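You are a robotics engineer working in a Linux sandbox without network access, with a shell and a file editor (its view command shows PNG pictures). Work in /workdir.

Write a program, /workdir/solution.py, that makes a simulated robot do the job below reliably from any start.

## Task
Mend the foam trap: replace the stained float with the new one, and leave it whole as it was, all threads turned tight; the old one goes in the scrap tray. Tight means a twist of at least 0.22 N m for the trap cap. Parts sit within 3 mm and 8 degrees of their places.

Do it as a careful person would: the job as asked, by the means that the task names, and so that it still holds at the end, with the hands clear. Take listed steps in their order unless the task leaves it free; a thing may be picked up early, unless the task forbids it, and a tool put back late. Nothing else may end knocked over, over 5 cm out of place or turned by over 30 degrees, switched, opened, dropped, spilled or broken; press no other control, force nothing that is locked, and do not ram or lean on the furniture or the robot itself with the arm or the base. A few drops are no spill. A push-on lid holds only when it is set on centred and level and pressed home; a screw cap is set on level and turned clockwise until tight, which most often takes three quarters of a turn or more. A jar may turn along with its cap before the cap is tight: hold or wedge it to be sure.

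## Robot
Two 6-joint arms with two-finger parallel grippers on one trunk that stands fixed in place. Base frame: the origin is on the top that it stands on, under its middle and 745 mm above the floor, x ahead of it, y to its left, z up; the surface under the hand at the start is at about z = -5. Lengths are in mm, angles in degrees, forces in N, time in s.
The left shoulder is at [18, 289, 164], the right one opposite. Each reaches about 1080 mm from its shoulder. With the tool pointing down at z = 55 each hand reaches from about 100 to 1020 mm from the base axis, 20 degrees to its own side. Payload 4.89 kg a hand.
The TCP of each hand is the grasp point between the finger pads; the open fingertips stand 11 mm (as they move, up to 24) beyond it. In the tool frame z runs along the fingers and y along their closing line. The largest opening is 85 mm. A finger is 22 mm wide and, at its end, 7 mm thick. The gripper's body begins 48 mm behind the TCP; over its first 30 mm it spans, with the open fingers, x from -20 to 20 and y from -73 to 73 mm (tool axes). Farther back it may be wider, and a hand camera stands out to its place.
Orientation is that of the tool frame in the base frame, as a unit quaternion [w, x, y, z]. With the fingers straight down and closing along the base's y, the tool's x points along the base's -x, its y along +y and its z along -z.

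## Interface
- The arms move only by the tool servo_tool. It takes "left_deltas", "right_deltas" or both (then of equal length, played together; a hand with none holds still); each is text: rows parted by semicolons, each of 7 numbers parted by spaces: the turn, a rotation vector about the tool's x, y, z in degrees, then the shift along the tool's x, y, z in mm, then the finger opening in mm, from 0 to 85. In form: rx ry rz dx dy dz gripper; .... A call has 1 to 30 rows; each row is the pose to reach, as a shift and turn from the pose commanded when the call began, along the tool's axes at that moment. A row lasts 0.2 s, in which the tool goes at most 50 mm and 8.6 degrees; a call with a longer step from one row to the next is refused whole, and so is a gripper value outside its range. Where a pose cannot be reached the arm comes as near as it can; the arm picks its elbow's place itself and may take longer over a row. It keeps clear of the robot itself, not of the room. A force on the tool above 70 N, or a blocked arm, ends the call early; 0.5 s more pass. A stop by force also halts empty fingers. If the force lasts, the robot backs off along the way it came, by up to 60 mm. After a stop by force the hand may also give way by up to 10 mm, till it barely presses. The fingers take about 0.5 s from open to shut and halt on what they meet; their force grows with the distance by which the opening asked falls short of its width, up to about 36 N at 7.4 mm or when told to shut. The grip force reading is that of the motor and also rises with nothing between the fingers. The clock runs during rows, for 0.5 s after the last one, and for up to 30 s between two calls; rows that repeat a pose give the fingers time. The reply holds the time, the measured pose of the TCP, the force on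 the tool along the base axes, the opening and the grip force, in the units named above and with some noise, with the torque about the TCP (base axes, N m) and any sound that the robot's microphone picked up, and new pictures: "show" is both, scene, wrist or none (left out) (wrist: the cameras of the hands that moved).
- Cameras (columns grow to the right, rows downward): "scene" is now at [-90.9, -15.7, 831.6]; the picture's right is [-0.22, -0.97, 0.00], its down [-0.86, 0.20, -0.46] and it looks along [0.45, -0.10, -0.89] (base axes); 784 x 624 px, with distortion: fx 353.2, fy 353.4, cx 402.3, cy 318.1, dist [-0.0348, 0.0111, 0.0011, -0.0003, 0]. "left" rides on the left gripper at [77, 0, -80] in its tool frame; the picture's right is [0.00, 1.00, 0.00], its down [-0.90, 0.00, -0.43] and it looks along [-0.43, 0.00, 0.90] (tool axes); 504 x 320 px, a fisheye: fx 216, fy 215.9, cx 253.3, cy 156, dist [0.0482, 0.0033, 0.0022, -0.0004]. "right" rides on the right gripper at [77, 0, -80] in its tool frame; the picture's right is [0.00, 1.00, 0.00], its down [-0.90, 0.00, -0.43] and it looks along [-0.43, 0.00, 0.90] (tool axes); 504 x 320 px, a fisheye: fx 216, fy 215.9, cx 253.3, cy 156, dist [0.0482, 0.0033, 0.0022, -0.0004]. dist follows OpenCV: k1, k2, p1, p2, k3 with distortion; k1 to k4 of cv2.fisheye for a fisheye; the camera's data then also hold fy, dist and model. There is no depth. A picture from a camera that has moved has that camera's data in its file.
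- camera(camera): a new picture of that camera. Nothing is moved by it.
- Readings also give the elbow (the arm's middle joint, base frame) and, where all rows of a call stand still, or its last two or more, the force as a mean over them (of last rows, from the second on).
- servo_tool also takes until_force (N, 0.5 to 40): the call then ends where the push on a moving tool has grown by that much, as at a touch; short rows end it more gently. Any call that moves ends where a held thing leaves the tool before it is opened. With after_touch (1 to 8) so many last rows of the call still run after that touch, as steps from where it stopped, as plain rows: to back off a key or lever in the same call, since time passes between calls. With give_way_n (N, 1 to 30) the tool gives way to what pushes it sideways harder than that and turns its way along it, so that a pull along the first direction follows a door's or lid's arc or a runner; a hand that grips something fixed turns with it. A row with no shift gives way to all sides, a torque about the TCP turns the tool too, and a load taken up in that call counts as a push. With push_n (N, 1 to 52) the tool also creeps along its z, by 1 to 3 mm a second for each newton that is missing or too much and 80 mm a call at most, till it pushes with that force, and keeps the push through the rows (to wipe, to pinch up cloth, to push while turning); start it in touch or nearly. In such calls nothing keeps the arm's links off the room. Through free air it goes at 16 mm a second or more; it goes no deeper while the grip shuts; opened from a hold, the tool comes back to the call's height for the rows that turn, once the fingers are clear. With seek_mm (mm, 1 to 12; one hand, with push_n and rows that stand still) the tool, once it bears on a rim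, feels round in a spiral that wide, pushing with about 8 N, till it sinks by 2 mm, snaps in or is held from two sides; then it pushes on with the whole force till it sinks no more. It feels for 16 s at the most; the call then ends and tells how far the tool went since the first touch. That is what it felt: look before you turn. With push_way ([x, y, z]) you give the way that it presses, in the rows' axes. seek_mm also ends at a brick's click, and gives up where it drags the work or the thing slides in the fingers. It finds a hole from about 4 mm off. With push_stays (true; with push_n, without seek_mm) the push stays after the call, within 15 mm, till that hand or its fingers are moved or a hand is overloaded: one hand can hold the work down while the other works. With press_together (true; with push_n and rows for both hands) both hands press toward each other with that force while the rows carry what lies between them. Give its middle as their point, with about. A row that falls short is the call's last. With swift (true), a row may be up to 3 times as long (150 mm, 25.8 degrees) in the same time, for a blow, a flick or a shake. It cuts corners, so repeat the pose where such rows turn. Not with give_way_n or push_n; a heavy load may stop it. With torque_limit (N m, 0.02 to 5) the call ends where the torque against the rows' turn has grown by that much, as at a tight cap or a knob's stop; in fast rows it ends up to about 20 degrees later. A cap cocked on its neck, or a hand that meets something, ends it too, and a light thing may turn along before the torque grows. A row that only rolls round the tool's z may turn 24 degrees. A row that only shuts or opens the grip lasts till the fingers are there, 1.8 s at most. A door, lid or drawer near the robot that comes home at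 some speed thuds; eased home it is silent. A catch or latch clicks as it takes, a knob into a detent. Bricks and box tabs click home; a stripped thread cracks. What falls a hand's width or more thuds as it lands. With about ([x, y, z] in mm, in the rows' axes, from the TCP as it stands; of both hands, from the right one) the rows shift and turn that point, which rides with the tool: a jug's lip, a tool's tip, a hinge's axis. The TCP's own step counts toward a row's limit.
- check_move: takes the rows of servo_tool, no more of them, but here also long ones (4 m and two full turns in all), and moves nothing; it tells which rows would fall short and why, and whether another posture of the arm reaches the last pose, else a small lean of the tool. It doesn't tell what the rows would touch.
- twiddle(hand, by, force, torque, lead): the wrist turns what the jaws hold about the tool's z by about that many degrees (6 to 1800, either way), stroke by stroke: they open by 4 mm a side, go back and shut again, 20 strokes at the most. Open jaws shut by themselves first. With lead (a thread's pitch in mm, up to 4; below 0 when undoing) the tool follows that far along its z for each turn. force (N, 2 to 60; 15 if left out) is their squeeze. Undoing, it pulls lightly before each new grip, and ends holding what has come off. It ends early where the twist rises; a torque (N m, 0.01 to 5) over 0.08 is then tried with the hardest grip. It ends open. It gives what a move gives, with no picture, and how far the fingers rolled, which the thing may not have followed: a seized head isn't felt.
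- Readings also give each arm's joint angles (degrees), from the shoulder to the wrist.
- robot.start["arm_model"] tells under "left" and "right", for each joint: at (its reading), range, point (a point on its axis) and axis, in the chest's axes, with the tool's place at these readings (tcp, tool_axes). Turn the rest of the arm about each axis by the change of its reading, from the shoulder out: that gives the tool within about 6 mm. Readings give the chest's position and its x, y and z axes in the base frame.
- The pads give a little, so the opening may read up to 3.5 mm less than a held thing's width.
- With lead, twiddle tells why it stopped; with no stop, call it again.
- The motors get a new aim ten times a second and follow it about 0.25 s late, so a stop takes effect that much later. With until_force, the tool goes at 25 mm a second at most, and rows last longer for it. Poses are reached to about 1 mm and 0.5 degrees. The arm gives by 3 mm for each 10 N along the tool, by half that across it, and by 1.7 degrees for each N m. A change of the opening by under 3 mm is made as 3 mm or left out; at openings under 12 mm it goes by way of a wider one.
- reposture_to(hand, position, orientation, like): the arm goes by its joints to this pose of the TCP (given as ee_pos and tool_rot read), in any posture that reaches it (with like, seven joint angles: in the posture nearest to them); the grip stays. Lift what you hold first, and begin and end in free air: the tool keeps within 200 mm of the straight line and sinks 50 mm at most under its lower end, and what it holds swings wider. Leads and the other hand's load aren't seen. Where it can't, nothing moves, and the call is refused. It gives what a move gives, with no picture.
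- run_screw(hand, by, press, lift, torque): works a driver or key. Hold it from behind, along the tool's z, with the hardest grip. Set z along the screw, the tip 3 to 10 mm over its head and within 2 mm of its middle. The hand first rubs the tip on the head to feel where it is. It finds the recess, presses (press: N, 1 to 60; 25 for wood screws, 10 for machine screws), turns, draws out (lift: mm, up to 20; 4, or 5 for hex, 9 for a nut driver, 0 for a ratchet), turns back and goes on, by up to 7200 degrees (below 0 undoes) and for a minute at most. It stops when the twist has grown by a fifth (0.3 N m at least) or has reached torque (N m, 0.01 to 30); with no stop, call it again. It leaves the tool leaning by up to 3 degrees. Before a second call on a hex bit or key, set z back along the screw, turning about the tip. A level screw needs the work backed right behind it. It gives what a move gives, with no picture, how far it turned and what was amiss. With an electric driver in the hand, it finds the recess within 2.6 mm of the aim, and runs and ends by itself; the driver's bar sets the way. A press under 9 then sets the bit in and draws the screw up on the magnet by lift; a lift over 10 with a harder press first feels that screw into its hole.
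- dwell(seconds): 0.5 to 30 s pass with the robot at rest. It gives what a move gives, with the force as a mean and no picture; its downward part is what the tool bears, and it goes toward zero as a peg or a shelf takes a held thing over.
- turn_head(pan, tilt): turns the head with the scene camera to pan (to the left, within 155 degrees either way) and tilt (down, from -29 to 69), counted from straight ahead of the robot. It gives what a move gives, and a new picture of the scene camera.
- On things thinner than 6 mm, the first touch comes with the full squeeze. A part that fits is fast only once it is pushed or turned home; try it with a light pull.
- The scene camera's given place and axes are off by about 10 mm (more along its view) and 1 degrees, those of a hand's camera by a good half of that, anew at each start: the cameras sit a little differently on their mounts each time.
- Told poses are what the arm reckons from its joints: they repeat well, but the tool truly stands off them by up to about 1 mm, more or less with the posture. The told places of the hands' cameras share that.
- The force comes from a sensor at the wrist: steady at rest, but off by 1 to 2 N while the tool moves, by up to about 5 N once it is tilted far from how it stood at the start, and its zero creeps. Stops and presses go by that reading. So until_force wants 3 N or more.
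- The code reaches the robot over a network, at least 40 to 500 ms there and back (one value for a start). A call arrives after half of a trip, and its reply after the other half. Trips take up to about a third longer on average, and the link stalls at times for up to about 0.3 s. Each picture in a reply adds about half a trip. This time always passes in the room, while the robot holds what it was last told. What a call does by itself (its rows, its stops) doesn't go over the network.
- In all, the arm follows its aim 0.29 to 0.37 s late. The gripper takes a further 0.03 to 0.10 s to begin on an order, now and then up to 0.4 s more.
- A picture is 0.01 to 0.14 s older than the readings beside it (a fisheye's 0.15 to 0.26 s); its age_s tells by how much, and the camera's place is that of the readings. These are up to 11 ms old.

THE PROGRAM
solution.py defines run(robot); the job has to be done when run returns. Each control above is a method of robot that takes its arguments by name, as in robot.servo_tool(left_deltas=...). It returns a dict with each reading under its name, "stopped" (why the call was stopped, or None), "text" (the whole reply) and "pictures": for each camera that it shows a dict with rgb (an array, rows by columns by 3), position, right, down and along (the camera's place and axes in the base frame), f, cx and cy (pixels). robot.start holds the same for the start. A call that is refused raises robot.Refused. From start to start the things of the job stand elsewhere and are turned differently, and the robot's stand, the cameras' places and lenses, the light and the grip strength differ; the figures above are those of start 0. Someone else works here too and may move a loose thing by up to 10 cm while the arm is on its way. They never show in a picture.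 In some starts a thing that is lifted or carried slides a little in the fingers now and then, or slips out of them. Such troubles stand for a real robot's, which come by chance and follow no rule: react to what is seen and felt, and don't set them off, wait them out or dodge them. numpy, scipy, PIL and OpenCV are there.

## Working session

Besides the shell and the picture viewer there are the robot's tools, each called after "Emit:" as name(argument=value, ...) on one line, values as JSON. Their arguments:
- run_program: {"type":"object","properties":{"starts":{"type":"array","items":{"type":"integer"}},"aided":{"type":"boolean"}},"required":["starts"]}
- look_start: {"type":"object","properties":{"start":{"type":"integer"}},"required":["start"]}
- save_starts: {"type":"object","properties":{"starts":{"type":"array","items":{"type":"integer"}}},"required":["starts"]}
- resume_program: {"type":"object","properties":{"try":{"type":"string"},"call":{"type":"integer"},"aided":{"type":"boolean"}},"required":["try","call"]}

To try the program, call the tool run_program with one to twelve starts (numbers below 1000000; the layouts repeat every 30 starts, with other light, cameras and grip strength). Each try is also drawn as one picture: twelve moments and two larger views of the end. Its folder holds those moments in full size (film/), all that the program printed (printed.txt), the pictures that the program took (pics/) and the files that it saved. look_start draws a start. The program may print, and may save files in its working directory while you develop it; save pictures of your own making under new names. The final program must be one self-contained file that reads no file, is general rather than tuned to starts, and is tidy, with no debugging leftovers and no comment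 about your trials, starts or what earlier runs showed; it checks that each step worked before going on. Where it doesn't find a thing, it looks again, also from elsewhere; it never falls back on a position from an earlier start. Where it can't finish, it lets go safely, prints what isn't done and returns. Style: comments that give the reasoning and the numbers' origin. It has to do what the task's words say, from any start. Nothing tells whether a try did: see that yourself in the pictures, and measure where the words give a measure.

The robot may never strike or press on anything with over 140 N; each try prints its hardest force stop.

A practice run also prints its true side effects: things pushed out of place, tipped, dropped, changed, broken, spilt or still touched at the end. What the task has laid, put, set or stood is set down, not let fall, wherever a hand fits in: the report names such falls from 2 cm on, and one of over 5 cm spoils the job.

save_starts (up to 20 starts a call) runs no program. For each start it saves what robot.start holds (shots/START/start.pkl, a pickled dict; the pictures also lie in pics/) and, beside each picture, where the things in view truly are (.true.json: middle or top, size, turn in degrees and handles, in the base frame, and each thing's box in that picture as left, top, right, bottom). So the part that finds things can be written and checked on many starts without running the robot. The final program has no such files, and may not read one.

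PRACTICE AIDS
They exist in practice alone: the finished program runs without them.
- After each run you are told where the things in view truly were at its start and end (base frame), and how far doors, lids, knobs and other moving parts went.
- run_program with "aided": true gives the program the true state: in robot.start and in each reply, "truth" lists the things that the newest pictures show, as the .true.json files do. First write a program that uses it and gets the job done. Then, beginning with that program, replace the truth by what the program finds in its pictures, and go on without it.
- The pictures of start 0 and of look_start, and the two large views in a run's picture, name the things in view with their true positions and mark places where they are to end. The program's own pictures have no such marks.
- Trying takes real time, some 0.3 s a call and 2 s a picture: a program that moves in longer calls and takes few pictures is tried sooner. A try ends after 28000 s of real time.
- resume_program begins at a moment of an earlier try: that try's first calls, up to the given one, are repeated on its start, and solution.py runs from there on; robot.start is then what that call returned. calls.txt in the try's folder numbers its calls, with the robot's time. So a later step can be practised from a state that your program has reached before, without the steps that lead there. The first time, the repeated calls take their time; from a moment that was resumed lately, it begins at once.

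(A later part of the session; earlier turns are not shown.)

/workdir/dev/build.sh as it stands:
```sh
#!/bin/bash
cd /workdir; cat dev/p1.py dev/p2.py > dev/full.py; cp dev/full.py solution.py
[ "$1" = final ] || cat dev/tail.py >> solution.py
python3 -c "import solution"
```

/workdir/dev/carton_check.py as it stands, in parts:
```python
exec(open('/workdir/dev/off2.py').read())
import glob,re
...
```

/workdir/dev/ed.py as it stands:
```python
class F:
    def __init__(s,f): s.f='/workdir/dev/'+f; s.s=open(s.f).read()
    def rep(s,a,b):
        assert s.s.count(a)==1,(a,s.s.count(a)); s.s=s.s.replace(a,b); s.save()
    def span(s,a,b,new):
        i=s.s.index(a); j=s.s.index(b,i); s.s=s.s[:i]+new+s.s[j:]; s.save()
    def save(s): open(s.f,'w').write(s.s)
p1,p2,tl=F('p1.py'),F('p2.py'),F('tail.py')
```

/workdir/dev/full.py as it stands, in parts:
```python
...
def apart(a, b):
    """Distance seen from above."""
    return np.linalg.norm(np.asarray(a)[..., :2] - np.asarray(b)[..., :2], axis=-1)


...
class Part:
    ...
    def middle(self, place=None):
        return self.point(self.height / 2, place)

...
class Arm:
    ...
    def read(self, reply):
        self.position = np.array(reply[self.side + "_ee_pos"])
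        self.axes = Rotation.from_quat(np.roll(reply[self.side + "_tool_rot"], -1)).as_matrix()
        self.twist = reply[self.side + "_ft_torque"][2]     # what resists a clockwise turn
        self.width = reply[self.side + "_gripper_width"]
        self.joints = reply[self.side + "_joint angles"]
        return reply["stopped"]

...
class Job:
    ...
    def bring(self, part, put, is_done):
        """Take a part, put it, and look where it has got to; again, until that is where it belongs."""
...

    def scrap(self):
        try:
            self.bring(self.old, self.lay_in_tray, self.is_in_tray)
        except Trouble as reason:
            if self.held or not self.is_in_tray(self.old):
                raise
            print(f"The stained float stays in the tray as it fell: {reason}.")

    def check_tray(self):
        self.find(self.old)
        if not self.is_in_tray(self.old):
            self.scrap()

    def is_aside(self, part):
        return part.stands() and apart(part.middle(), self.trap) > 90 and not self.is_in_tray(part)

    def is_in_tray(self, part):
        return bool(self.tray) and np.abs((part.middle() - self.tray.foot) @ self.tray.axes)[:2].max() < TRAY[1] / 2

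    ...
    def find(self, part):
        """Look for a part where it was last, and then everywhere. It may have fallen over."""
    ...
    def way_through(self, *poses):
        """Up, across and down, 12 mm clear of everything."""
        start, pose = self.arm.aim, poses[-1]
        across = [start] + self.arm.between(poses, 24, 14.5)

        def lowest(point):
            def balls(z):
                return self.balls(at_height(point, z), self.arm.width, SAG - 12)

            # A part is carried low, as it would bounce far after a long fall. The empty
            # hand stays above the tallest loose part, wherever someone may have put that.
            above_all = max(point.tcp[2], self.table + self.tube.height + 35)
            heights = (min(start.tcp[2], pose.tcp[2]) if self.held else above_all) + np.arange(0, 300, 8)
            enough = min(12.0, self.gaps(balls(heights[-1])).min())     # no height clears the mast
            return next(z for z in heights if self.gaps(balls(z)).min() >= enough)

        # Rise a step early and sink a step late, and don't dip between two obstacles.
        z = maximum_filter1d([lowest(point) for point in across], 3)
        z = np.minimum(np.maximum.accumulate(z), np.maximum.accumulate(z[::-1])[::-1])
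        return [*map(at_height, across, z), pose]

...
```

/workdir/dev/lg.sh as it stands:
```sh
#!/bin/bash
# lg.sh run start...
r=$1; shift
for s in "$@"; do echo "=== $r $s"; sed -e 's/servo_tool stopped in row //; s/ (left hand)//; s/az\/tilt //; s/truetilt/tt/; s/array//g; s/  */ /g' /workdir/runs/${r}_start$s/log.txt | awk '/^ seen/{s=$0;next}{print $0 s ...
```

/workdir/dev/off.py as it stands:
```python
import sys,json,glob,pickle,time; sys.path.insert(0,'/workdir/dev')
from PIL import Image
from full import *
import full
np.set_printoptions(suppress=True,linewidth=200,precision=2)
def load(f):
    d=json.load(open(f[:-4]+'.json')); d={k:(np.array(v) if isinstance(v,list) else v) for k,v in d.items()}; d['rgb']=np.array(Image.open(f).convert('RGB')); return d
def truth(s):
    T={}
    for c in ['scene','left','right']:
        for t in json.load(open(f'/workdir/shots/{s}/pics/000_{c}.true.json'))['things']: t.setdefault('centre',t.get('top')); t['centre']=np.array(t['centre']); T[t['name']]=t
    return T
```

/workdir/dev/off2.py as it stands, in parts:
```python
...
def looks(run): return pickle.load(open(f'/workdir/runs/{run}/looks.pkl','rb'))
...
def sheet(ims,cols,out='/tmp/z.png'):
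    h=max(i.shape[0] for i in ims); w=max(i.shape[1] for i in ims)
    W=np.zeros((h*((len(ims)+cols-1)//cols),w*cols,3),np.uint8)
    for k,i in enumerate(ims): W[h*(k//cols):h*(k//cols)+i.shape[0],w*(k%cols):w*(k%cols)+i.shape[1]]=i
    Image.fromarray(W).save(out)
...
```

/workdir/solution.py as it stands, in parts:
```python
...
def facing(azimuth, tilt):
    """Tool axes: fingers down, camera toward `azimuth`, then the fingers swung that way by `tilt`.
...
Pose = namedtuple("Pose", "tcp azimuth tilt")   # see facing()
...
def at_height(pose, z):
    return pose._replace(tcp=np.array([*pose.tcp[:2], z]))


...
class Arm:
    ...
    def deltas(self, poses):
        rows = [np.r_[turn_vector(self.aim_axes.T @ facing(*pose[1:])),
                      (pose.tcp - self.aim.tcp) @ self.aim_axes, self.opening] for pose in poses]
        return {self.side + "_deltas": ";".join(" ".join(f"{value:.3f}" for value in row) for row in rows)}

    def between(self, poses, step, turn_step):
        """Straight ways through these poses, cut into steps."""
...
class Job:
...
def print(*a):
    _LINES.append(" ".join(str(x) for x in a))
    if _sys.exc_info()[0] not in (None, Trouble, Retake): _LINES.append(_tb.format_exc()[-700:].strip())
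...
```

Emit:
run_program(starts=[62,63,66,75,76,77,78,79], aided=true)

```text
start 62: the program ran to its end; ended at 315 s after 174 calls; force stops 0; side effects: none; picture: runs/037_start62/film.png
truly, at the start (base frame, mm): new float middle [315.0, 117.0, 8.0], turned -174.0 degrees; sight tube middle [175.0, 91.0, 77.0], turned -87.0 degrees; trap cap middle [175.0, 91.0, 131.0], turned -87.0 degrees; stained float middle [175.0, 91.0, 57.0], turned -87.0 degrees; scrap tray top [118.0, -142.0, -4.0], turned -63.0 degrees; leaflet middle [494.0, 184.0, 125.0], turned -82.0 degrees
truly, at the end (base frame, mm): new float middle [315.0, 117.0, 8.0], turned -174.0 degrees; sight tube middle [300.0, -20.0, 37.0], turned -73.0 degrees; trap cap middle [70.0, -70.0, 6.0], turned -164.0 degrees; stained float middle [63.0, -22.0, 12.0], turned -108.0 degrees; scrap tray top [118.0, -142.0, -4.0], turned -63.0 degrees; leaflet middle [494.0, 184.0, 125.0], turned -82.0 degrees; scrap tray middle [118.0, -142.0, 3.0], turned -63.0 degrees
The cap has slipped out of the fingers.
The stained float has slipped out of the fingers.
Stopped: the stained float is nowhere in sight. Not done: scrapping the stained float; putting the new float on the rod; putting the tube back; screwing the cap on tight; making sure that the stained float is still in the tray.

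start 63: the program ran to its end; ended at 763 s after 467 calls; force stops 0; side effects: none; picture: runs/037_start63/film.png
truly, at the start (base frame, mm): new float middle [355.0, 5.0, 7.0], turned -48.0 degrees; sight tube middle [258.0, -25.0, 75.0], turned -92.0 degrees; trap cap middle [258.0, -25.0, 130.0], turned -92.0 degrees; stained float middle [258.0, -25.0, 56.0], turned -92.0 degrees; scrap tray top [272.0, -210.0, -6.0], turned -127.0 degrees; leaflet middle [553.0, -16.0, 123.0], turned -106.0 degrees
truly, at the end (base frame, mm): 
The cap has slipped out of the fingers.
The stained float has slipped out of the fingers.
The new float has slipped out of the fingers.
The trap is whole and tight with the new float in it; the stained one is in the tray.

start 66: the program ran to its end; ended at 773 s after 421 calls; force stops 0; side effects: none; picture: runs/037_start66/film.png
truly, at the start (base frame, mm): new float middle [288.0, 117.0, 12.0], turned 90.0 degrees; sight tube middle [198.0, 0.0, 80.0], turned -92.0 degrees; trap cap middle [198.0, 0.0, 135.0], turned -92.0 degrees; stained float middle [198.0, 0.0, 61.0], turned -92.0 degrees; scrap tray top [131.0, -174.0, -1.0], turned -80.0 degrees; leaflet middle [526.0, 9.0, 128.0], turned -106.0 degrees; beer line spares box middle [595.0, -481.0, 40.0], turned -85.0 degrees
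truly, at the end (base frame, mm): new float middle [199.0, 1.0, 61.0], turned -175.0 degrees; sight tube middle [198.0, 0.0, 80.0], turned -77.0 degrees; trap cap middle [198.0, 0.0, 135.0], turned -28.0 degrees; stained float middle [127.0, -178.0, 16.0], turned -106.0 degrees; scrap tray top [131.0, -175.0, -1.0], turned -80.0 degrees; scrap tray middle [131.0, -175.0, 6.0], turned -80.0 degrees
The cap has slipped out of the fingers.
The new float has slipped out of the fingers.
The trap is whole and tight with the new float in it; the stained one is in the tray.

start 75: the program ran to its end; ended at 667 s after 348 calls; force stops 0; side effects: none; picture: runs/037_start75/film.png
truly, at the start (base frame, mm): new float middle [241.0, -83.0, 10.0], turned 135.0 degrees; sight tube middle [178.0, 74.0, 79.0], turned -95.0 degrees; trap cap middle [178.0, 74.0, 133.0], turned -95.0 degrees; stained float middle [178.0, 74.0, 59.0], turned -95.0 degrees; scrap tray top [118.0, -176.0, -2.0], turned -119.0 degrees; leaflet middle [428.0, 83.0, 126.0], turned -87.0 degrees; beer line spares box middle [545.0, -430.0, 39.0], turned -88.0 degrees
truly, at the end (base frame, mm): new float middle [178.0, 74.0, 59.0], turned 136.0 degrees; sight tube middle [178.0, 73.0, 79.0], turned -94.0 degrees; trap cap middle [178.0, 74.0, 133.0], turned 138.0 degrees; stained float middle [121.0, -177.0, 14.0], turned -137.0 degrees; scrap tray top [118.0, -176.0, -2.0], turned -119.0 degrees; scrap tray middle [118.0, -176.0, 5.0], turned -119.0 degrees
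The tube has slipped out of the fingers.
The new float has slipped out of the fingers.
The cap has slipped out of the fingers.
The trap is whole and tight with the new float in it; the stained one is in the tray.

start 76: the program ran to its end; ended at 602 s after 324 calls; force stops 0; side effects: trap lid on the floor; picture: runs/037_start76/film.png
truly, at the start (base frame, mm): new float middle [114.0, 84.0, 7.0], turned 30.0 degrees; sight tube middle [205.0, -19.0, 75.0], turned -96.0 degrees; trap cap middle [205.0, -19.0, 130.0], turned -96.0 degrees; stained float middle [205.0, -19.0, 56.0], turned -96.0 degrees; scrap tray top [190.0, -202.0, -6.0], turned -114.0 degrees; beer line spares box middle [568.0, -527.0, 35.0], turned -89.0 degrees; leaflet middle [451.0, -153.0, 123.0], turned -84.0 degrees
truly, at the end (base frame, mm): new float middle [204.0, -20.0, 56.0], turned 30.0 degrees; sight tube middle [205.0, -20.0, 75.0], turned -171.0 degrees; stained float middle [185.0, -211.0, 11.0], turned -110.0 degrees; scrap tray top [190.0, -202.0, -6.0], turned -114.0 degrees; scrap tray middle [190.0, -202.0, 1.0], turned -114.0 degrees
The tube has slipped out of the fingers.
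The cap has slipped out of the fingers.
Stopped: the cap is nowhere in sight. Not done: screwing the cap on tight; making sure that the stained float is still in the tray.

start 77: the program did not end by itself; ended at 392 s after 1500 calls; force stops 0; side effects: trap lid is still touched; picture: runs/037_start77/film.png
truly, at the start (base frame, mm): new float middle [279.0, 182.0, 16.0], turned -113.0 degrees; sight tube middle [250.0, -56.0, 84.0], turned -96.0 degrees; trap cap middle [250.0, -56.0, 139.0], turned -96.0 degrees; stained float middle [250.0, -56.0, 65.0], turned -96.0 degrees; scrap tray top [117.0, -228.0, 3.0], turned -65.0 degrees; leaflet middle [480.0, -205.0, 132.0], turned -95.0 degrees
truly, at the end (base frame, mm): new float middle [279.0, 182.0, 16.0], turned -113.0 degrees; sight tube middle [250.0, -56.0, 84.0], turned -102.0 degrees; trap cap middle [65.0, 263.0, 42.0], turned 176.0 degrees; stained float middle [250.0, -57.0, 65.0], turned -96.0 degrees; scrap tray top [117.0, -228.0, 3.0], turned -65.0 degrees
The cap has slipped out of the fingers.
Stopped: there is no free place for the cap. Not done: taking the cap off; taking the tube off; scrapping the stained float; putting the new float on the rod; putting the tube back; screwing the cap on tight; making sure that the stained float is still in the tray.
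Traceback (most recent call last):
  File "solution.py", line 1489, in run
    try: _run(_Spy(robot))
         ~~~~^^^^^^^^^^^^^
  File "solution.py", line 1430, in run
    job.withdraw()
    ~~~~~~~~~~~~^^
  File "solution.py", line 1410, in withdraw
    self.lay_aside()
    ~~~~~~~~~~~~~~^^
  File "solution.py", line 1269, in lay_aside
    if self.hover_over(spot, SAG + self.new.height):
       ~~~~~~~~~~~~~~~^^^^^^^^^^^^^^^^^^^^^^^^^^^^^
  File "solution.py", line 1242, in hover_over
    pose = self.choose([filter(self.leaves_handy, poses), poses], 2 * self.held.radius + 16, but)
  File "solution.py", line 1037, in choose
    return next((pose for _, pose in ranked if self.way_to(pose)), None)
  File "solution.py", line 1037, in <genexpr>
    return next((pose for _, pose in ranked if self.way_to(pose)), None)
                                               ~~~~~~~~~~~^^^^^^
  File "solution.py", line 1018, in way_to
    return next((way for way in ways if self.arm.reaches(*way)), None)
  File "solution.py", line 1018, in <genexpr>
    return next((way for way in ways if self.arm.reaches(*way)), None)
                                        ~~~~~~~~~~~~~~~~^^^^^^
  File "solution.py", line 577, in reaches
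    return "fall short" not in self.robot.check_move(**self.deltas(self.between(some, 200, 60)))["text"]
                               ~~~~~~~~~~~~~~~~~~~~~^^^^^^^^^^^^^^^^^^^^^^^^^^^^^^^^^^^^^^^^^^^^
  File "solution.py", line 1450, in f
    if s.n > 1500 or s.clock > 1800: raise KeyboardInterrupt("watchdog")
                                     ^^^^^^^^^^^^^^^^^^^^^^^^^^^^^^^^^^^
KeyboardInterrupt: watchdog

start 78: the program ran to its end; ended at 594 s after 285 calls; force stops 0; side effects: none; picture: runs/037_start78/film.png
truly, at the start (base frame, mm): new float middle [302.0, 88.0, 10.0], turned 147.0 degrees; sight tube middle [186.0, 127.0, 78.0], turned -86.0 degrees; trap cap middle [186.0, 127.0, 133.0], turned -86.0 degrees; stained float middle [186.0, 127.0, 59.0], turned -86.0 degrees; scrap tray top [238.0, -112.0, -3.0], turned -101.0 degrees; leaflet middle [457.0, 124.0, 126.0], turned -88.0 degrees
truly, at the end (base frame, mm): new float middle [186.0, 128.0, 59.0], turned 148.0 degrees; sight tube middle [185.0, 127.0, 78.0], turned -86.0 degrees; trap cap middle [186.0, 127.0, 133.0], turned -49.0 degrees; stained float middle [240.0, -115.0, 14.0], turned -131.0 degrees; scrap tray top [238.0, -113.0, -3.0], turned -101.0 degrees; scrap tray middle [238.0, -113.0, 4.0], turned -101.0 degrees; leaflet middle [458.0, 124.0, 126.0], turned -88.0 degrees
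The cap has slipped out of the fingers.
The trap is whole and tight with the new float in it; the stained one is in the tray.

start 79: the program ran to its end; ended at 788 s after 409 calls; force stops 0; side effects: none; picture: runs/037_start79/film.png
truly, at the start (base frame, mm): new float middle [332.0, 256.0, 16.0], turned -39.0 degrees; sight tube middle [262.0, 150.0, 84.0], turned -85.0 degrees; trap cap middle [262.0, 150.0, 139.0], turned -85.0 degrees; stained float middle [262.0, 150.0, 65.0], turned -85.0 degrees; scrap tray top [191.0, -47.0, 3.0], turned -111.0 degrees; leaflet middle [504.0, 271.0, 132.0], turned -88.0 degrees
truly, at the end (base frame, mm): new float middle [262.0, 149.0, 65.0], turned -3.0 degrees; sight tube middle [262.0, 149.0, 84.0], turned -86.0 degrees; trap cap middle [262.0, 150.0, 139.0], turned -80.0 degrees; stained float middle [189.0, -48.0, 20.0], turned -86.0 degrees; scrap tray top [191.0, -47.0, 3.0], turned -111.0 degrees; scrap tray middle [191.0, -47.0, 10.0], turned -111.0 degrees
The cap has slipped out of the fingers.
The new float has slipped out of the fingers.
The trap is whole and tight with the new float in it; the stained one is in the tray.
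```

```bash
cd /workdir && for s in 77 62 76; do dev/lg.sh 037 $s | cut -c1-200 | grep -v "screw az" | tail -14; done; for s in 63 66 75 78 79; do dev/lg.sh 037 $s | grep -E "===|fail|leant|touch|fell short|examine.*True" | cut -c1-170; done
```

```text
=== 037 77
 plan {'cap': 0, 'stained float': 0}
[35 46s pic9] survey trap [250.1 -57.2 -0.9] mount [ 4.5 -0.9 1.2 0. -0.5 0.3] tray [ 113.1 -232.6 -0.9] new [279.5 181.2 -0.9] leaflet [ 391. -199. -0.9] ERR [ 0.1 -1.2 -0.4]
[77 152s pic10] hold cap slid 0.0 az [286.8 0. ] mid_t [-0.2 -0. 13.1] h 168.2 w 53.5 ERR [-0.2 -0.7 -0.2] tt 0
 [83 158s] servo_tool [239.4, -13.9, 204.4] [-3.1, 0.6, -0.1] w 85.1 {'heard': 'thud'}
[84 160s pic10] HARNESS DROP cap Pose(tcp=([239.1, -14.3, 204.8]), azimuth=np.float64(245.4), tilt=np.int64(45))
The cap has slipped out of the fingers.
[98 180s pic14] inspect cap False [235.7 -22.2 14.5] ERR [ 170.7 -284.2 -0.4] tt 180
[110 196s pic18] examine cap False [235.7 -22.2 14.5] ERR [ 170.7 -284.2 -0.4] tt 180
[119 208s pic21] examine cap False [235.7 -22.2 14.5] ERR [ 170.7 -284.2 -0.4] tt 180
[155 247s pic27] examine cap True [ 64.8 261.6 14.5] [ 0. -0. -1.] ERR [-0.2 -0.4 -0.4] tt 180
[155 247s pic27] found cap [ 64.8 261.6 14.5] [ 0. -0. -1.] ERR [-0.2 -0.4 -0.4] tt 180
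[179 269s pic28] hold cap slid 0.0 az [225. -30.] mid_t [ 2. 0. 12.6] h 27.9 w 52.9 UNSQUARE ERR [-0.6 -0.8 -0.5] tt 179
Stopped: there is no free place for the cap. Not done: taking the cap off; taking the tube off; scrapping the stained float; putting the new float on the rod; putting the tube back; screwing the cap o
[34 48s pic9] survey trap [174.8 90.7 -7.9] mount [ 1.3 -5.2 -4.4 -0.3 0. -0.3] tray [ 114. -154.6 -7.9] new [314.5 116.3 -7.9] leaflet [405. 165. -7.9] ERR [-0.2 -0.3 0.6]
[78 161s pic10] hold cap slid 0.0 az [291.9 0. ] mid_t [-0.4 -0. 13.1] h 167.5 w 54.0 ERR [-0.3 0.3 0.3] tt 0
 [84 170s] servo_tool [243.7, 30.8, 149.3] [-3.4, 1.1, -1.0] w 85.3 {'heard': 'thud'}
[85 171s pic10] HARNESS DROP cap Pose(tcp=([242.9, 30.5, 149.7]), azimuth=np.float64(206.3181818181818), tilt=np.int64(55))
The cap has slipped out of the fingers.
[92 181s pic12] found cap [ 70.6 -69.3 14.5] ERR [0.6 0.7 0.6] tt 0
[105 202s pic13] hold tube slid 0.0 az [120. 0.] mid_t [ 0.1 -0.2 31. ] h 166.6 w 52.1 ERR [-0.7 -0. -0.3] tt 0
[112 210s pic14] hold tube slid 0.0 az [135. -0.1] mid_t [ 0.1 -0.2 31. ] h 61.1 w 52.1 ERR [-0.2 -0.5 0.3] tt 0
[114 218s pic14] land True over -0.1
[118 222s pic15] found tube [299.4 -19.3 45. ] ERR [-0.6 0.7 0.1] tt 0
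[129 242s pic16] hold stained float slid 0.0 az [135. 40.] mid_t [-3.6 0. 14.7] h 166.4 w 33.2 ERR [0.1 0.1 0.1] tt 0
[134 249s pic16] HARNESS DROP stained float Pose(tcp=([159. , 9. , 91.7]), azimuth=np.float64(135.0), tilt=np.float64(40.0698157114336))
The stained float has slipped out of the fingers.
Stopped: the stained float is nowhere in sight. Not done: scrapping the stained float; putting the new float on the rod; putting the tube back; screwing the cap on tight; making sure that the stained 
[206 409s pic28] found new float M [205.6 -19.7 65.1] ERR [ 1.6 0.3 -0.6] tt 0
[218 427s pic31] hold tube slid 0.0 az [150. 0.] mid_t [-0.1 0. 31.3] h 28.1 w 51.6 ERR [0.5 0.3 0.4] tt 0
[222 434s pic32] hold tube slid 0.0 az [135. 0.] mid_t [-0.1 0. 31.3] h 167.0 w 51.6 ERR [ 0.1 -0.1 0.3] tt 0
[228 455s pic32] land True over 0.0
[236 467s pic34] inspect tube True M [205.6 -19.7 85.3] ERR [0.6 0.3 0.6] tt 0
[236 467s pic34] found tube M [205.6 -19.7 85.3] ERR [0.6 0.3 0.6] tt 0
[248 488s pic37] hold cap slid 0.0 az [150. 0.] mid_t [-0.2 0. 13.3] h 27.7 w 53.2 ERR [ 0.4 -0.3 0.5] tt 0
 [254 498s] servo_tool [226.3, 9.8, 194.4] [0.9, -0.4, 0.5] w 85.2 {'heard': 'thud'}
 [255 500s] servo_tool [226.2, 9.8, 194.3] [0.9, -0.2, 0.7] w 0.0 {'heard': 'thud, thud'}
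[255 500s pic37] HARNESS DROP cap Pose(tcp=([225.4, 10.2, 194.8]), azimuth=np.float64(137.72727272727272), tilt=np.int64(55))
The cap has slipped out of the fingers.
[269 524s pic41] inspect cap False [218.3 17.1 14.5] ERR [-1436.7 -955.9 739.8] tt 180
[323 594s pic53] examine cap False [218.3 17.1 14.5] ERR [-1436.7 -955.9 739.8] tt 180
Stopped: the cap is nowhere in sight. Not done: screwing the cap on tight; making sure that the stained float is still in the tray.
=== 037 63
[164 284s pic23] examine stained float True [ 403.5 -275.2 17. ] [0.5 0.8 0. ] ERR [-0.5 0.8 -0.1] tt 90
[206 335s pic29] examine stained float True [ 236.6 -222.4 17. ] [-0.4 0.9 0. ] ERR [-1.4 -1.4 -4.1] tt 90
[237 375s pic36] examine new float True [315.8 -5.7 17. ] [0.9 0.3 0. ] ERR [-0.2 0.3 -2.1] tt 83
[273 424s pic42] examine new float True [386.3 232.9 17. ] [-1. -0.3 0. ] ERR [-0.7 -0.1 -0.1] tt 90
[466 760s pic71] examine stained float True [ 235.8 -219.5 17. ] [-0.8 0.6 0. ]
=== 037 66
[99 200s pic12] examine cap True [ 184.1 -106.6 27. ] [-1. -0. 0.] ERR [2.1 1.4 0.2] tt 87
[129 248s pic18] examine cap True [301.7 -93.4 27. ] [-0.8 0.6 0. ] ERR [0.7 1.6 0.2] tt 90
[163 302s pic24] examine cap True [ 268.5 -141.1 27. ] [-0.7 0.7 0. ] ERR [0.5 1.9 0.2] tt 90
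[259 470s pic39] reach failed new float Pose(tcp=([279.4, 57.7, 24.9]), azimuth=np.float64(165.0), tilt=40)
=== 037 75
=== 037 78
=== 037 79
[101 208s pic14] examine cap True [421.4 -71.6 14.5] [ 0. 0. -1.]
[132 263s pic20] examine cap True [423.7 -62.5 27. ] [-0.5 0.9 0. ] ERR [ 0.7 -0.5 0.6] tt 90
[300 562s pic49] reach failed cap Pose(tcp=([420.2, -65.2, 27.1]), azimuth=np.float64(135.0), tilt=0)
```

```bash
cd /workdir && python3 - <<'E'
exec(open('/workdir/dev/off2.py').read())
ims=[]
for r,ks in [('037_start77',[-3,-2,-1]),('037_start62',[-9,-7,-5,-1])]:
    L=looks(r)
    for k in ks:
        im=cv2.resize(np.array(L[k]['pic']['rgb'],np.uint8),None,fx=0.85,fy=0.85,interpolation=cv2.INTER_AREA); cv2.putText(im,f"{r} {k%len(L)}",(3,12),0,0.45,(255,255,0),1); ims.append(im)
ims.insert(3,cv2.resize(np.array(Image.open('runs/037_start77/film.png').convert('RGB'))[640:960,68:572],None,fx=0.85,fy=0.85,interpolation=cv2.INTER_AREA))
sheet(ims,4)
E
```

```text
(no output)
```

View /tmp/z.png

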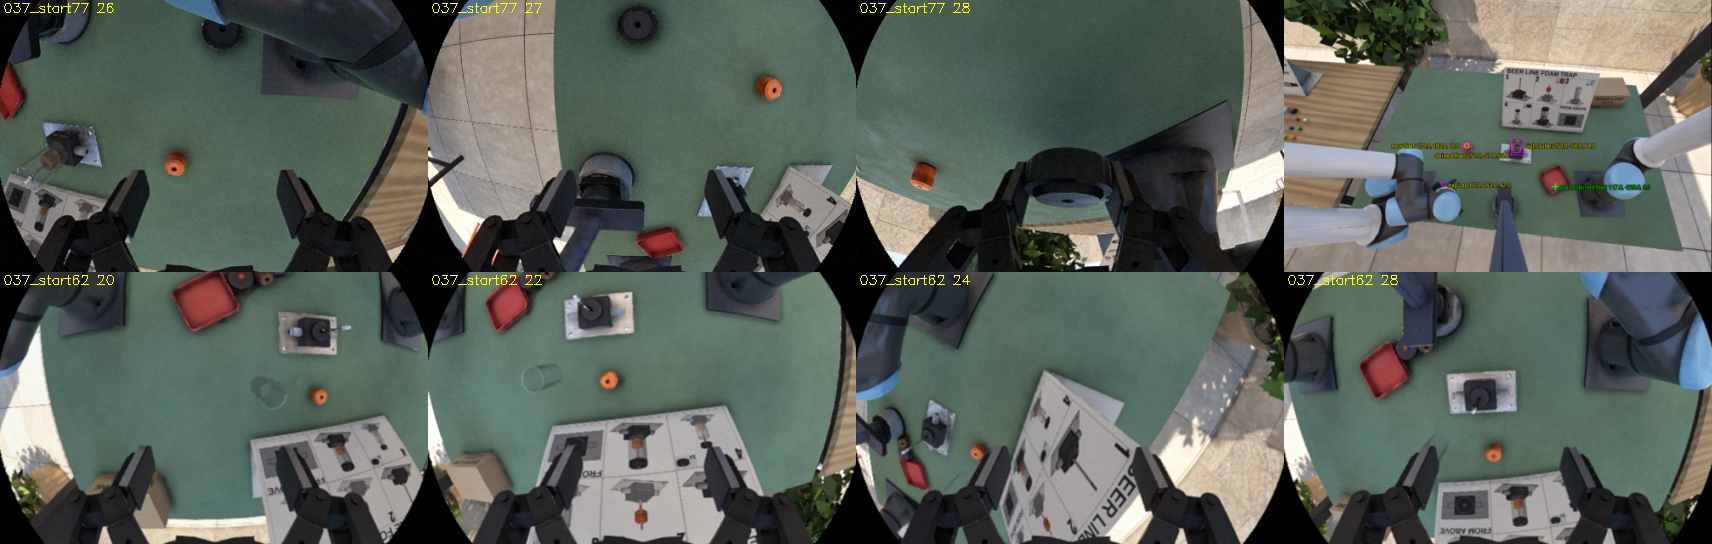

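```bash
cd /workdir && dev/build.sh final && cat >> solution.py <<'E'

def run(robot):
    np.set_printoptions(suppress=True, precision=0)
    j = Job(robot); a = j.arm
    a.aim = Pose(a.position, 225.0, -30.0); a.aim_axes = facing(225, -30); a.opening = 0
    print(a.joints)
    def t(name, *poses):
        r = robot.check_move(**a.deltas(a.between(list(poses), 40, 20)))["text"]
        print(name, r[:330].replace("\n", " "))
    p = a.position
    for dz in (0, 70, 150, 250):
        up = at_height(a.aim, p[2] + dz)
        t(f"ahead {dz}", up, up._replace(tcp=np.array([340, p[1], up.tcp[2]])))
        t(f"to135 {dz}", up, Pose(np.array([330, 100, up.tcp[2]]), 135, 0))
    t("out", a.aim._replace(tcp=p + [110, -110, 0]), a.aim._replace(tcp=p + [280, -110, 0]))
    t("untilt", a.aim._replace(tilt=0), a.aim._replace(tilt=0, tcp=p + [280, -110, 0]))
E
```

```text
(no output)
```

Emit:
resume_program(try="037_start77", call=179)

```text
start 77: the program ran to its end; ended at 270 s after 10 calls; force stops 0; side effects: trap lid is still touched; picture: runs/038_start77/film.png
truly, at the start (base frame, mm): new float middle [279.0, 182.0, 16.0], turned -113.0 degrees; sight tube middle [250.0, -56.0, 84.0], turned -96.0 degrees; trap cap middle [250.0, -56.0, 139.0], turned -96.0 degrees; stained float middle [250.0, -56.0, 65.0], turned -96.0 degrees; scrap tray top [117.0, -228.0, 3.0], turned -65.0 degrees; leaflet middle [480.0, -205.0, 132.0], turned -95.0 degrees
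truly, at the end (base frame, mm): new float middle [279.0, 182.0, 16.0], turned -113.0 degrees; sight tube middle [250.0, -56.0, 84.0], turned -102.0 degrees; trap cap middle [65.0, 263.0, 42.0], turned 176.0 degrees; stained float middle [250.0, -57.0, 65.0], turned -96.0 degrees; scrap tray top [117.0, -228.0, 3.0], turned -65.0 degrees
[77.9, -22.6, 0.0, 154.9, 115.1, 114.8, 126.7]
ahead 0 left hand would fall short: row 4, 5, 6, 7, 8 (row 4: the arm would meet the robot's body; short by 29.0 mm and 0.0 degrees; another posture of the arm reaches the last pose)
to135 0 left hand would fall short: row 3, 4, 5, 6, 7, 8, 9 (row 3: the arm would meet the robot's body; short by 27.0 mm and 8.0 degrees; another posture of the arm reaches the last pose)
ahead 70 every row is in reach
to135 70 every row is in reach
ahead 150 every row is in reach
to135 150 every row is in reach
ahead 250 every row is in reach
to135 250 every row is in reach
out every row is in reach
untilt left hand would fall short: row 1, 2, 3, 4, 5, 6, 7, 8, 9, 10 (row 1: the arm would meet the robot's body; short by 0.0 mm and 5.0 degrees; another posture of the arm reaches the last pose)
```

```bash
cd /workdir && python3 - <<'E'
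exec(open('/workdir/dev/ed.py').read())
p2.span("    def scrap(self):","    def is_aside(self",'''    def scrap(self):
        """Once the stained float is off the rod the trap can be mended, whatever has become of it."""
        try:
            self.bring(self.old, self.lay_in_tray, self.is_in_tray)
        except Trouble as reason:
            if self.held or apart(self.old.middle(), self.trap) < 10:
                raise
            print(f"Going on, though {reason}.")

    def check_tray(self):
        self.find(self.old)
        if not self.is_in_tray(self.old):
            self.bring(self.old, self.lay_in_tray, self.is_in_tray)

''')
p2.rep("making sure that the stained float is still in the tray","making sure that the stained float is in the tray")
p2.rep('''        across = [start] + self.arm.between(poses, 24, 14.5)
''','''        across = [start] + self.arm.between(poses, 24, 14.5)
        # On a straight way a part is carried low, as it would bounce far after a long fall. Otherwise
        # the hand stays above the tallest loose part, wherever someone may have put that.
        low = self.held and len(poses) == 1
''')
p2.rep('''            # A part is carried low, as it would bounce far after a long fall. The empty
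            # hand stays above the tallest loose part, wherever someone may have put that.
''','')
p2.rep("pose.tcp[2]) if self.held else above_all)","pose.tcp[2]) if low else above_all)")
E
dev/build.sh; awk 'length>120' dev/full.py; cat dev/drop.py >> solution.py; cat >> solution.py <<'E'
SEED = 11
PROB = {"cap": 0.6, "tube": 0.6, "stained float": 0.4, "new float": 0.5}
E
```

```text
(no output)
```

Emit:
run_program(starts=[80,81,82,83,84,85,86,87,88,89], aided=true)

```text
start 80: the program ran to its end; ended at 760 s after 432 calls; force stops 0; side effects: none; picture: runs/039_start80/film.png
truly, at the start (base frame, mm): new float middle [250.0, 74.0, 15.0], turned -132.0 degrees; sight tube middle [179.0, 29.0, 83.0], turned -88.0 degrees; trap cap middle [179.0, 29.0, 138.0], turned -88.0 degrees; stained float middle [179.0, 29.0, 64.0], turned -88.0 degrees; scrap tray top [140.0, -165.0, 2.0], turned -108.0 degrees; leaflet middle [453.0, -41.0, 131.0], turned -83.0 degrees; beer line spares box middle [606.0, -425.0, 43.0], turned -81.0 degrees
truly, at the end (base frame, mm): new float middle [179.0, 29.0, 64.0], turned -135.0 degrees; sight tube middle [179.0, 29.0, 83.0], turned -88.0 degrees; trap cap middle [179.0, 29.0, 138.0], turned -64.0 degrees; stained float middle [139.0, -178.0, 19.0], turned -90.0 degrees; scrap tray top [136.0, -169.0, 2.0], turned -104.0 degrees; scrap tray middle [136.0, -169.0, 9.0], turned -104.0 degrees; leaflet middle [453.0, -41.0, 131.0], turned -83.0 degrees
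The cap has slipped out of the fingers.
The stained float has slipped out of the fingers.
The new float has slipped out of the fingers.
The trap is whole and tight with the new float in it; the stained one is in the tray.

start 81: the program ran to its end; ended at 279 s after 139 calls; force stops 0; side effects: none; picture: runs/039_start81/film.png
truly, at the start (base frame, mm): new float middle [251.0, 166.0, 8.0], turned 20.0 degrees; sight tube middle [232.0, 32.0, 76.0], turned -92.0 degrees; trap cap middle [232.0, 32.0, 131.0], turned -92.0 degrees; stained float middle [232.0, 32.0, 57.0], turned -92.0 degrees; scrap tray top [243.0, -227.0, -5.0], turned -71.0 degrees; leaflet middle [481.0, -35.0, 124.0], turned -84.0 degrees; beer line spares box middle [622.0, -455.0, 36.0], turned -85.0 degrees
truly, at the end (base frame, mm): new float middle [251.0, 166.0, 8.0], turned 20.0 degrees; sight tube middle [391.0, -264.0, 17.0], turned -166.0 degrees; trap cap middle [406.0, 265.0, 6.0], turned -153.0 degrees; stained float middle [232.0, 32.0, 57.0], turned -92.0 degrees; scrap tray top [243.0, -227.0, -5.0], turned -71.0 degrees; leaflet middle [481.0, -35.0, 124.0], turned -84.0 degrees; scrap tray middle [243.0, -227.0, 2.0], turned -71.0 degrees; beer line spares box middle [622.0, -455.0, 36.0], turned -85.0 degrees
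The tube has slipped out of the fingers.
Stopped: the hand can't get at the tube. Not done: taking the tube off; scrapping the stained float; putting the new float on the rod; putting the tube back; screwing the cap on tight; making sure that the stained float is in the tray.

start 82: the program ran to its end; ended at 714 s after 401 calls; force stops 0; side effects: none; picture: runs/039_start82/film.png
truly, at the start (base frame, mm): new float middle [204.0, 224.0, 10.0], turned -103.0 degrees; sight tube middle [254.0, 50.0, 78.0], turned -84.0 degrees; trap cap middle [254.0, 50.0, 133.0], turned -84.0 degrees; stained float middle [254.0, 50.0, 59.0], turned -84.0 degrees; scrap tray top [280.0, -178.0, -3.0], turned -75.0 degrees; leaflet middle [507.0, 82.0, 126.0], turned -98.0 degrees; beer line spares box middle [714.0, -371.0, 38.0], turned -77.0 degrees; scrap tray middle [280.0, -178.0, 4.0], turned -75.0 degrees
truly, at the end (base frame, mm): 
The stained float has slipped out of the fingers.
The cap has slipped out of the fingers.
The trap is whole and tight with the new float in it; the stained one is in the tray.

start 83: the program ran to its end; ended at 267 s after 156 calls; force stops 0; side effects: trap lid on the floor; picture: runs/039_start83/film.png
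truly, at the start (base frame, mm): new float middle [156.0, 93.0, 7.0], turned 128.0 degrees; sight tube middle [240.0, 66.0, 76.0], turned -88.0 degrees; trap cap middle [240.0, 66.0, 130.0], turned -88.0 degrees; stained float middle [240.0, 66.0, 56.0], turned -88.0 degrees; scrap tray top [209.0, -176.0, -5.0], turned -77.0 degrees; leaflet middle [545.0, 138.0, 123.0], turned -71.0 degrees; beer line spares box middle [662.0, -393.0, 36.0], turned -81.0 degrees
truly, at the end (base frame, mm): new float middle [156.0, 93.0, 7.0], turned 128.0 degrees; sight tube middle [240.0, 66.0, 76.0], turned -89.0 degrees; stained float middle [240.0, 66.0, 56.0], turned -88.0 degrees; scrap tray top [209.0, -176.0, -5.0], turned -77.0 degrees; scrap tray middle [209.0, -176.0, 2.0], turned -77.0 degrees; leaflet middle [545.0, 138.0, 123.0], turned -71.0 degrees
The cap has slipped out of the fingers.
Stopped: the cap is nowhere in sight. Not done: taking the cap off; taking the tube off; scrapping the stained float; putting the new float on the rod; putting the tube back; screwing the cap on tight; making sure that the stained float is in the tray.

start 84: the program ran to its end; ended at 640 s after 335 calls; force stops 0; side effects: none; picture: runs/039_start84/film.png
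truly, at the start (base frame, mm): new float middle [263.0, 234.0, 11.0], turned 103.0 degrees; sight tube middle [232.0, 57.0, 80.0], turned -86.0 degrees; trap cap middle [232.0, 57.0, 134.0], turned -86.0 degrees; stained float middle [232.0, 57.0, 60.0], turned -86.0 degrees; scrap tray top [178.0, -158.0, -1.0], turned -107.0 degrees; leaflet middle [489.0, 11.0, 127.0], turned -107.0 degrees
truly, at the end (base frame, mm): new float middle [232.0, 58.0, 60.0], turned 103.0 degrees; sight tube middle [233.0, 57.0, 80.0], turned -86.0 degrees; trap cap middle [232.0, 57.0, 134.0], turned 148.0 degrees; stained float middle [178.0, -158.0, 15.0], turned -117.0 degrees; scrap tray top [178.0, -158.0, -1.0], turned -107.0 degrees; scrap tray middle [178.0, -158.0, 6.0], turned -107.0 degrees; leaflet middle [489.0, 11.0, 127.0], turned -107.0 degrees
The new float has slipped out of the fingers.
The trap is whole and tight with the new float in it; the stained one is in the tray.

start 85: the program ran to its end; ended at 409 s after 264 calls; force stops 0; side effects: none; picture: runs/039_start85/film.png
truly, at the start (base frame, mm): new float middle [208.0, 215.0, 8.0], turned -85.0 degrees; sight tube middle [276.0, 7.0, 77.0], turned -92.0 degrees; trap cap middle [276.0, 7.0, 131.0], turned -92.0 degrees; stained float middle [276.0, 7.0, 57.0], turned -92.0 degrees; scrap tray top [213.0, -162.0, -4.0], turned -120.0 degrees; leaflet middle [473.0, 96.0, 125.0], turned -98.0 degrees; beer line spares box middle [672.0, -476.0, 37.0], turned -85.0 degrees
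truly, at the end (base frame, mm): new float middle [208.0, 215.0, 8.0], turned -85.0 degrees; sight tube middle [151.0, 84.0, 37.0], turned -92.0 degrees; trap cap middle [360.0, -201.0, 6.0], turned 149.0 degrees; stained float middle [301.0, 155.0, 9.0], turned 75.0 degrees; scrap tray top [212.0, -162.0, -4.0], turned -120.0 degrees; leaflet middle [473.0, 96.0, 125.0], turned -98.0 degrees; scrap tray middle [212.0, -162.0, 3.0], turned -120.0 degrees
The stained float has slipped out of the fingers.
Stopped: the tray doesn't stay in its place. Not done: scrapping the stained float; putting the new float on the rod; putting the tube back; screwing the cap on tight; making sure that the stained float is in the tray.

start 86: the program ran to its end; ended at 436 s after 250 calls; force stops 0; side effects: trap float old on the floor; picture: runs/039_start86/film.png
truly, at the start (base frame, mm): new float middle [128.0, 70.0, 16.0], turned -21.0 degrees; sight tube middle [211.0, -16.0, 84.0], turned -87.0 degrees; trap cap middle [211.0, -16.0, 139.0], turned -87.0 degrees; stained float middle [211.0, -16.0, 65.0], turned -87.0 degrees; scrap tray top [129.0, -158.0, 3.0], turned -110.0 degrees; leaflet middle [456.0, 22.0, 132.0], turned -88.0 degrees; beer line spares box middle [644.0, -465.0, 44.0], turned -80.0 degrees
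truly, at the end (base frame, mm): new float middle [128.0, 70.0, 16.0], turned -21.0 degrees; sight tube middle [254.0, -194.0, 44.0], turned -116.0 degrees; trap cap middle [241.0, 148.0, 14.0], turned -179.0 degrees; stained float middle [1077.0, -9.0, -717.0], turned 16.0 degrees; scrap tray top [243.0, 280.0, 3.0], turned 34.0 degrees; scrap tray middle [243.0, 280.0, 10.0], turned 34.0 degrees
The stained float has slipped out of the fingers.
Stopped: the tray is nowhere in sight. Not done: scrapping the stained float; putting the new float on the rod; putting the tube back; screwing the cap on tight; making sure that the stained float is in the tray.

start 87: the program ran to its end; ended at 698 s after 334 calls; force stops 0; side effects: none; picture: runs/039_start87/film.png
truly, at the start (base frame, mm): new float middle [279.0, -91.0, 14.0], turned -69.0 degrees; sight tube middle [170.0, -29.0, 83.0], turned -85.0 degrees; trap cap middle [170.0, -29.0, 137.0], turned -85.0 degrees; stained float middle [170.0, -29.0, 63.0], turned -85.0 degrees; scrap tray top [202.0, -267.0, 2.0], turned -118.0 degrees; leaflet middle [430.0, 57.0, 130.0], turned -89.0 degrees; beer line spares box middle [618.0, -463.0, 43.0], turned -78.0 degrees
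truly, at the end (base frame, mm): new float middle [170.0, -29.0, 63.0], turned 116.0 degrees; sight tube middle [169.0, -30.0, 83.0], turned -85.0 degrees; trap cap middle [170.0, -29.0, 137.0], turned 155.0 degrees; stained float middle [206.0, -264.0, 18.0], turned -86.0 degrees; scrap tray top [202.0, -267.0, 2.0], turned -118.0 degrees; scrap tray middle [202.0, -267.0, 9.0], turned -118.0 degrees; leaflet middle [430.0, 57.0, 130.0], turned -89.0 degrees
The new float has slipped out of the fingers.
The trap is whole and tight with the new float in it; the stained one is in the tray.

start 88: the program ran to its end; ended at 727 s after 383 calls; force stops 0; side effects: none; picture: runs/039_start88/film.png
truly, at the start (base frame, mm): new float middle [263.0, 253.0, 8.0], turned 26.0 degrees; sight tube middle [275.0, 133.0, 77.0], turned -90.0 degrees; trap cap middle [275.0, 133.0, 131.0], turned -90.0 degrees; stained float middle [275.0, 133.0, 57.0], turned -90.0 degrees; scrap tray top [271.0, -23.0, -4.0], turned -98.0 degrees; leaflet middle [620.0, 73.0, 124.0], turned -95.0 degrees; scrap tray middle [271.0, -23.0, 3.0], turned -98.0 degrees
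truly, at the end (base frame, mm): new float middle [274.0, 133.0, 57.0], turned 27.0 degrees; sight tube middle [276.0, 133.0, 77.0], turned -94.0 degrees; trap cap middle [275.0, 133.0, 131.0], turned 142.0 degrees; stained float middle [261.0, -30.0, 12.0], turned -101.0 degrees; scrap tray top [265.0, -24.0, -4.0], turned -104.0 degrees; scrap tray middle [265.0, -24.0, 3.0], turned -104.0 degrees; leaflet middle [620.0, 73.0, 124.0], turned -95.0 degrees
The tube has slipped out of the fingers.
The stained float has slipped out of the fingers.
The trap is whole and tight with the new float in it; the stained one is in the tray.

start 89: the program ran to its end; ended at 626 s after 311 calls; force stops 0; side effects: none; picture: runs/039_start89/film.png
truly, at the start (base frame, mm): new float middle [323.0, 116.0, 13.0], turned 101.0 degrees; sight tube middle [281.0, -10.0, 82.0], turned -91.0 degrees; trap cap middle [281.0, -10.0, 136.0], turned -91.0 degrees; stained float middle [281.0, -10.0, 62.0], turned -91.0 degrees; scrap tray top [261.0, -168.0, 1.0], turned -110.0 degrees; leaflet middle [622.0, -29.0, 129.0], turned -90.0 degrees
truly, at the end (base frame, mm): new float middle [281.0, -11.0, 62.0], turned 101.0 degrees; sight tube middle [282.0, -10.0, 82.0], turned -92.0 degrees; trap cap middle [281.0, -10.0, 136.0], turned 147.0 degrees; stained float middle [257.0, -167.0, 17.0], turned -91.0 degrees; scrap tray top [261.0, -168.0, 1.0], turned -110.0 degrees; scrap tray middle [261.0, -168.0, 8.0], turned -110.0 degrees; leaflet middle [622.0, -29.0, 129.0], turned -90.0 degrees
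The cap has slipped out of the fingers.
The trap is whole and tight with the new float in it; the stained one is in the tray.
```

```bash
cd /workdir && for s in 86 85; do dev/lg.sh 039 $s | cut -c1-170 | grep -v "screw az" | sed -n '/hold stained/,$p' | head -24; done; dev/lg.sh 039 81 | tail -4 | cut -c1-170; for s in 80 88; do dev/lg.sh 039 $s | grep -E "===|stained" | cut -c1-170; done
```

```text
[132 254s pic16] hold stained float slid 0.0 az [120. 40.] mid_t [-3.4 0. 14.1] h 167.2 w 34.0 ERR [-0.1 -0.5 -0.3] tt 0
[139 264s pic16] HARNESS DROP stained float Pose(tcp=([ 156.9, -116.2, 86.9]), azimuth=np.float64(120.0), tilt=np.int64(0))
The stained float has slipped out of the fingers.
[152 282s pic20] examine stained float True [ 97.9 -162.4 17. ] [ 1. -0.1 0. ] ERR [-3.1 0.6 -3.1] tt 90
[152 282s pic20] found stained float [ 97.9 -162.4 17. ] [ 1. -0.1 0. ] ERR [-3.1 0.6 -3.1] tt 90
[162 295s pic20] reach failed stained float Pose(tcp=([ 98. , -162.3, 38.3]), azimuth=np.float64(177.00802255131862), tilt=np.float64(0.0))
[178 319s pic24] examine stained float True [ 96.7 -163.6 17. ] [0.3 1. 0. ] ERR [-4.3 -0.6 -3.1] tt 90
[178 319s pic24] found stained float [ 96.7 -163.6 17. ] [0.3 1. 0. ] ERR [-4.3 -0.6 -3.1] tt 90
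[187 334s pic25] hold stained float slid 0.0 az [ 74.5 -30. ] mid_t [ 1.4 -0. 12.9] h 27.4 w 35.6 UNSQUARE ERR [-2.3 -1.5 -3.7] tt 90
Stopped: the tray is nowhere in sight. Not done: scrapping the stained float; putting the new float on the rod; putting the tube back; screwing the cap on tight; making s
[233 412s pic37] hold stained float slid 0.0 az [240. 60.1] mid_t [ 1.4 -0. 12.9] h 61.2 w 35.6 UNSQUARE ERR [-0. -3.2 -2.3] tt 180
[235 414s pic38] hold stained float slid 0.0 az [240. 60.1] mid_t [ 1.4 -0. 12.9] h 52.3 w 35.6 UNSQUARE ERR [-0.2 -3.3 -2.2] tt 180
[235 414s pic38] land False over 52.3
[240 418s pic39] hold stained float slid 0.0 az [240. 60.1] mid_t [ 1.4 -0. 12.9] h 61.2 w 35.6 UNSQUARE ERR [ 0.4 -3.9 -2.4] tt 180
[242 421s pic40] hold stained float slid 0.0 az [240. 60.1] mid_t [ 1.4 -0. 12.9] h 47.5 w 35.6 UNSQUARE ERR [-0.8 -3.2 -2.1] tt 180
[242 421s pic40] land False over 47.5
[247 427s pic41] hold stained float slid 0.0 az [240. 60.1] mid_t [ 1.4 -0. 12.9] h 61.4 w 35.6 UNSQUARE ERR [ 0.1 -4. -2.2] tt 180
[248 432s pic41] land True over 23.5
 [250 436s] servo_tool [426.0, 349.9, 298.4] [0.7, -3.5, -4.4] w 49.9 {'heard': 'thud, thud, thud'}
[129 263s pic16] hold stained float slid 0.0 az [135. 40.] mid_t [-3.8 -0.1 14.2] h 167.0 w 32.7 ERR [-0.2 0.6 0.2] tt 0
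 [135 271s] servo_tool [259.3, -54.1, 160.6] [0.3, 0.1, 0.6] w 85.1 {'heard': 'thud'}
[136 273s pic16] HARNESS DROP stained float Pose(tcp=([259.5, -54.1, 160.1]), azimuth=np.float64(135.0), tilt=np.int64(-20))
The stained float has slipped out of the fingers.
[149 290s pic20] examine stained float True [336.6 -99.9 17. ] [-0.2 1. 0. ] ERR [-0.4 1.1 -0.3] tt 90
[149 290s pic20] found stained float [336.6 -99.9 17. ] [-0.2 1. 0. ] ERR [-0.4 1.1 -0.3] tt 90
[161 311s pic21] hold stained float slid 0.0 az [188.8 0. ] mid_t [-0.3 16.5 10. ] h 28.5 w 32.7 UNSQUARE ERR [-3. 16.2 0.2] tt 90
Stopped: the tray doesn't stay in its place. Not done: scrapping the stained float; putting the new float on the rod; putting the tube back; screwing the cap on tight; ma
[260 397s pic30] hold stained float slid 0.0 az [255. 52.1] mid_t [-0.3 16.5 10. ] h 60.9 w 32.7 UNSQUARE ERR [-16.6 2.8 3.7] tt 90
[262 405s pic30] land True over 3.4
[126 258s pic17] inspect tube False [250.6 5. 45. ] ERR [-140.4 269. 19.1] tt 90
[138 276s pic21] examine tube True [ 391.6 -262.8 26. ] [-0.2 1. 0. ] ERR [0.6 1.2 0.1] tt 90
[138 276s pic21] found tube [ 391.6 -262.8 26. ] [-0.2 1. 0. ] ERR [0.6 1.2 0.1] tt 90
Stopped: the hand can't get at the tube. Not done: taking the tube off; scrapping the stained float; putting the new float on the rod; putting the tube back; screwing the
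=== 039 80
 plan {'cap': 0, 'stained float': 0, 'new float': 0}
[195 358s pic27] hold stained float slid 0.0 az [165. 40.] mid_t [-3.5 -0. 14.5] h 166.2 w 32.6 ERR [-0.4 -0.5 0.6] tt 0
[200 366s pic27] HARNESS DROP stained float Pose(tcp=([ 146.8, -143.2, 82.1]), azimuth=np.float64(152.72727272727272), tilt=np.float64(40.18563838962762))
The stained float has slipped out of the fingers.
[204 371s pic28] found stained float [ 138.5 -143.6 20. ] ERR [-0.5 -0.6 -0.2] tt 0
[213 384s pic29] reach failed stained float Pose(tcp=([ 144.3, -145.7, 43.1]), azimuth=np.float64(150.0), tilt=np.float64(40.0))
[216 388s pic30] found stained float [ 138.8 -143.1 20. ] ERR [-0.2 -0.1 -0.2] tt 0
[233 411s pic33] hold stained float slid 1.8 az [105. 40.] mid_t [-2.7 -0.1 15. ] h 31.1 w 34.0 ERR [-0.3 0.3 -0.6] tt 0
[247 431s pic35] found stained float [ 138.9 -178.2 20. ] ERR [-0.1 -0.2 -0.2] tt 0
[431 758s pic63] found stained float [ 139.2 -178.3 20. ] ERR [ 0.2 -0.3 -0.2] tt 0
The trap is whole and tight with the new float in it; the stained one is in the tray.
=== 039 88
 plan {'tube': 0, 'stained float': 0}
[158 310s pic21] hold stained float slid 0.0 az [210. 40.] mid_t [-3.4 0.1 14.2] h 167.8 w 33.9 
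[163 318s pic21] HARNESS DROP stained float Pose(tcp=([278.5, 12.4, 74.6]), azimuth=np.float64(186.66666666666666), tilt=np.float64(40.0913231442681))
The stained float has slipped out of the fingers.
[167 324s pic22] found stained float [270.7 11.9 20. ] 
[182 352s pic24] close failed stained float
[185 355s pic25] found stained float [270.9 11.1 20. ] 
[192 367s pic26] reach failed stained float Pose(tcp=([274.1, 5.5, 35.6]), azimuth=np.float64(120.0), tilt=np.float64(40.0))
[198 375s pic28] found stained float [270.9 11.4 20. ] 
[212 398s pic31] hold stained float slid 0.0 az [75. 40.] mid_t [-3.9 -0. 14.9] h 30.8 w 33.3 
[223 415s pic33] found stained float [260.8 -30.2 20. ] 
[382 725s pic54] found stained float [260.9 -30.5 20. ] ERR [-0.1 -0.5 -0.5] tt 0
The trap is whole and tight with the new float in it; the stained one is in the tray.
```

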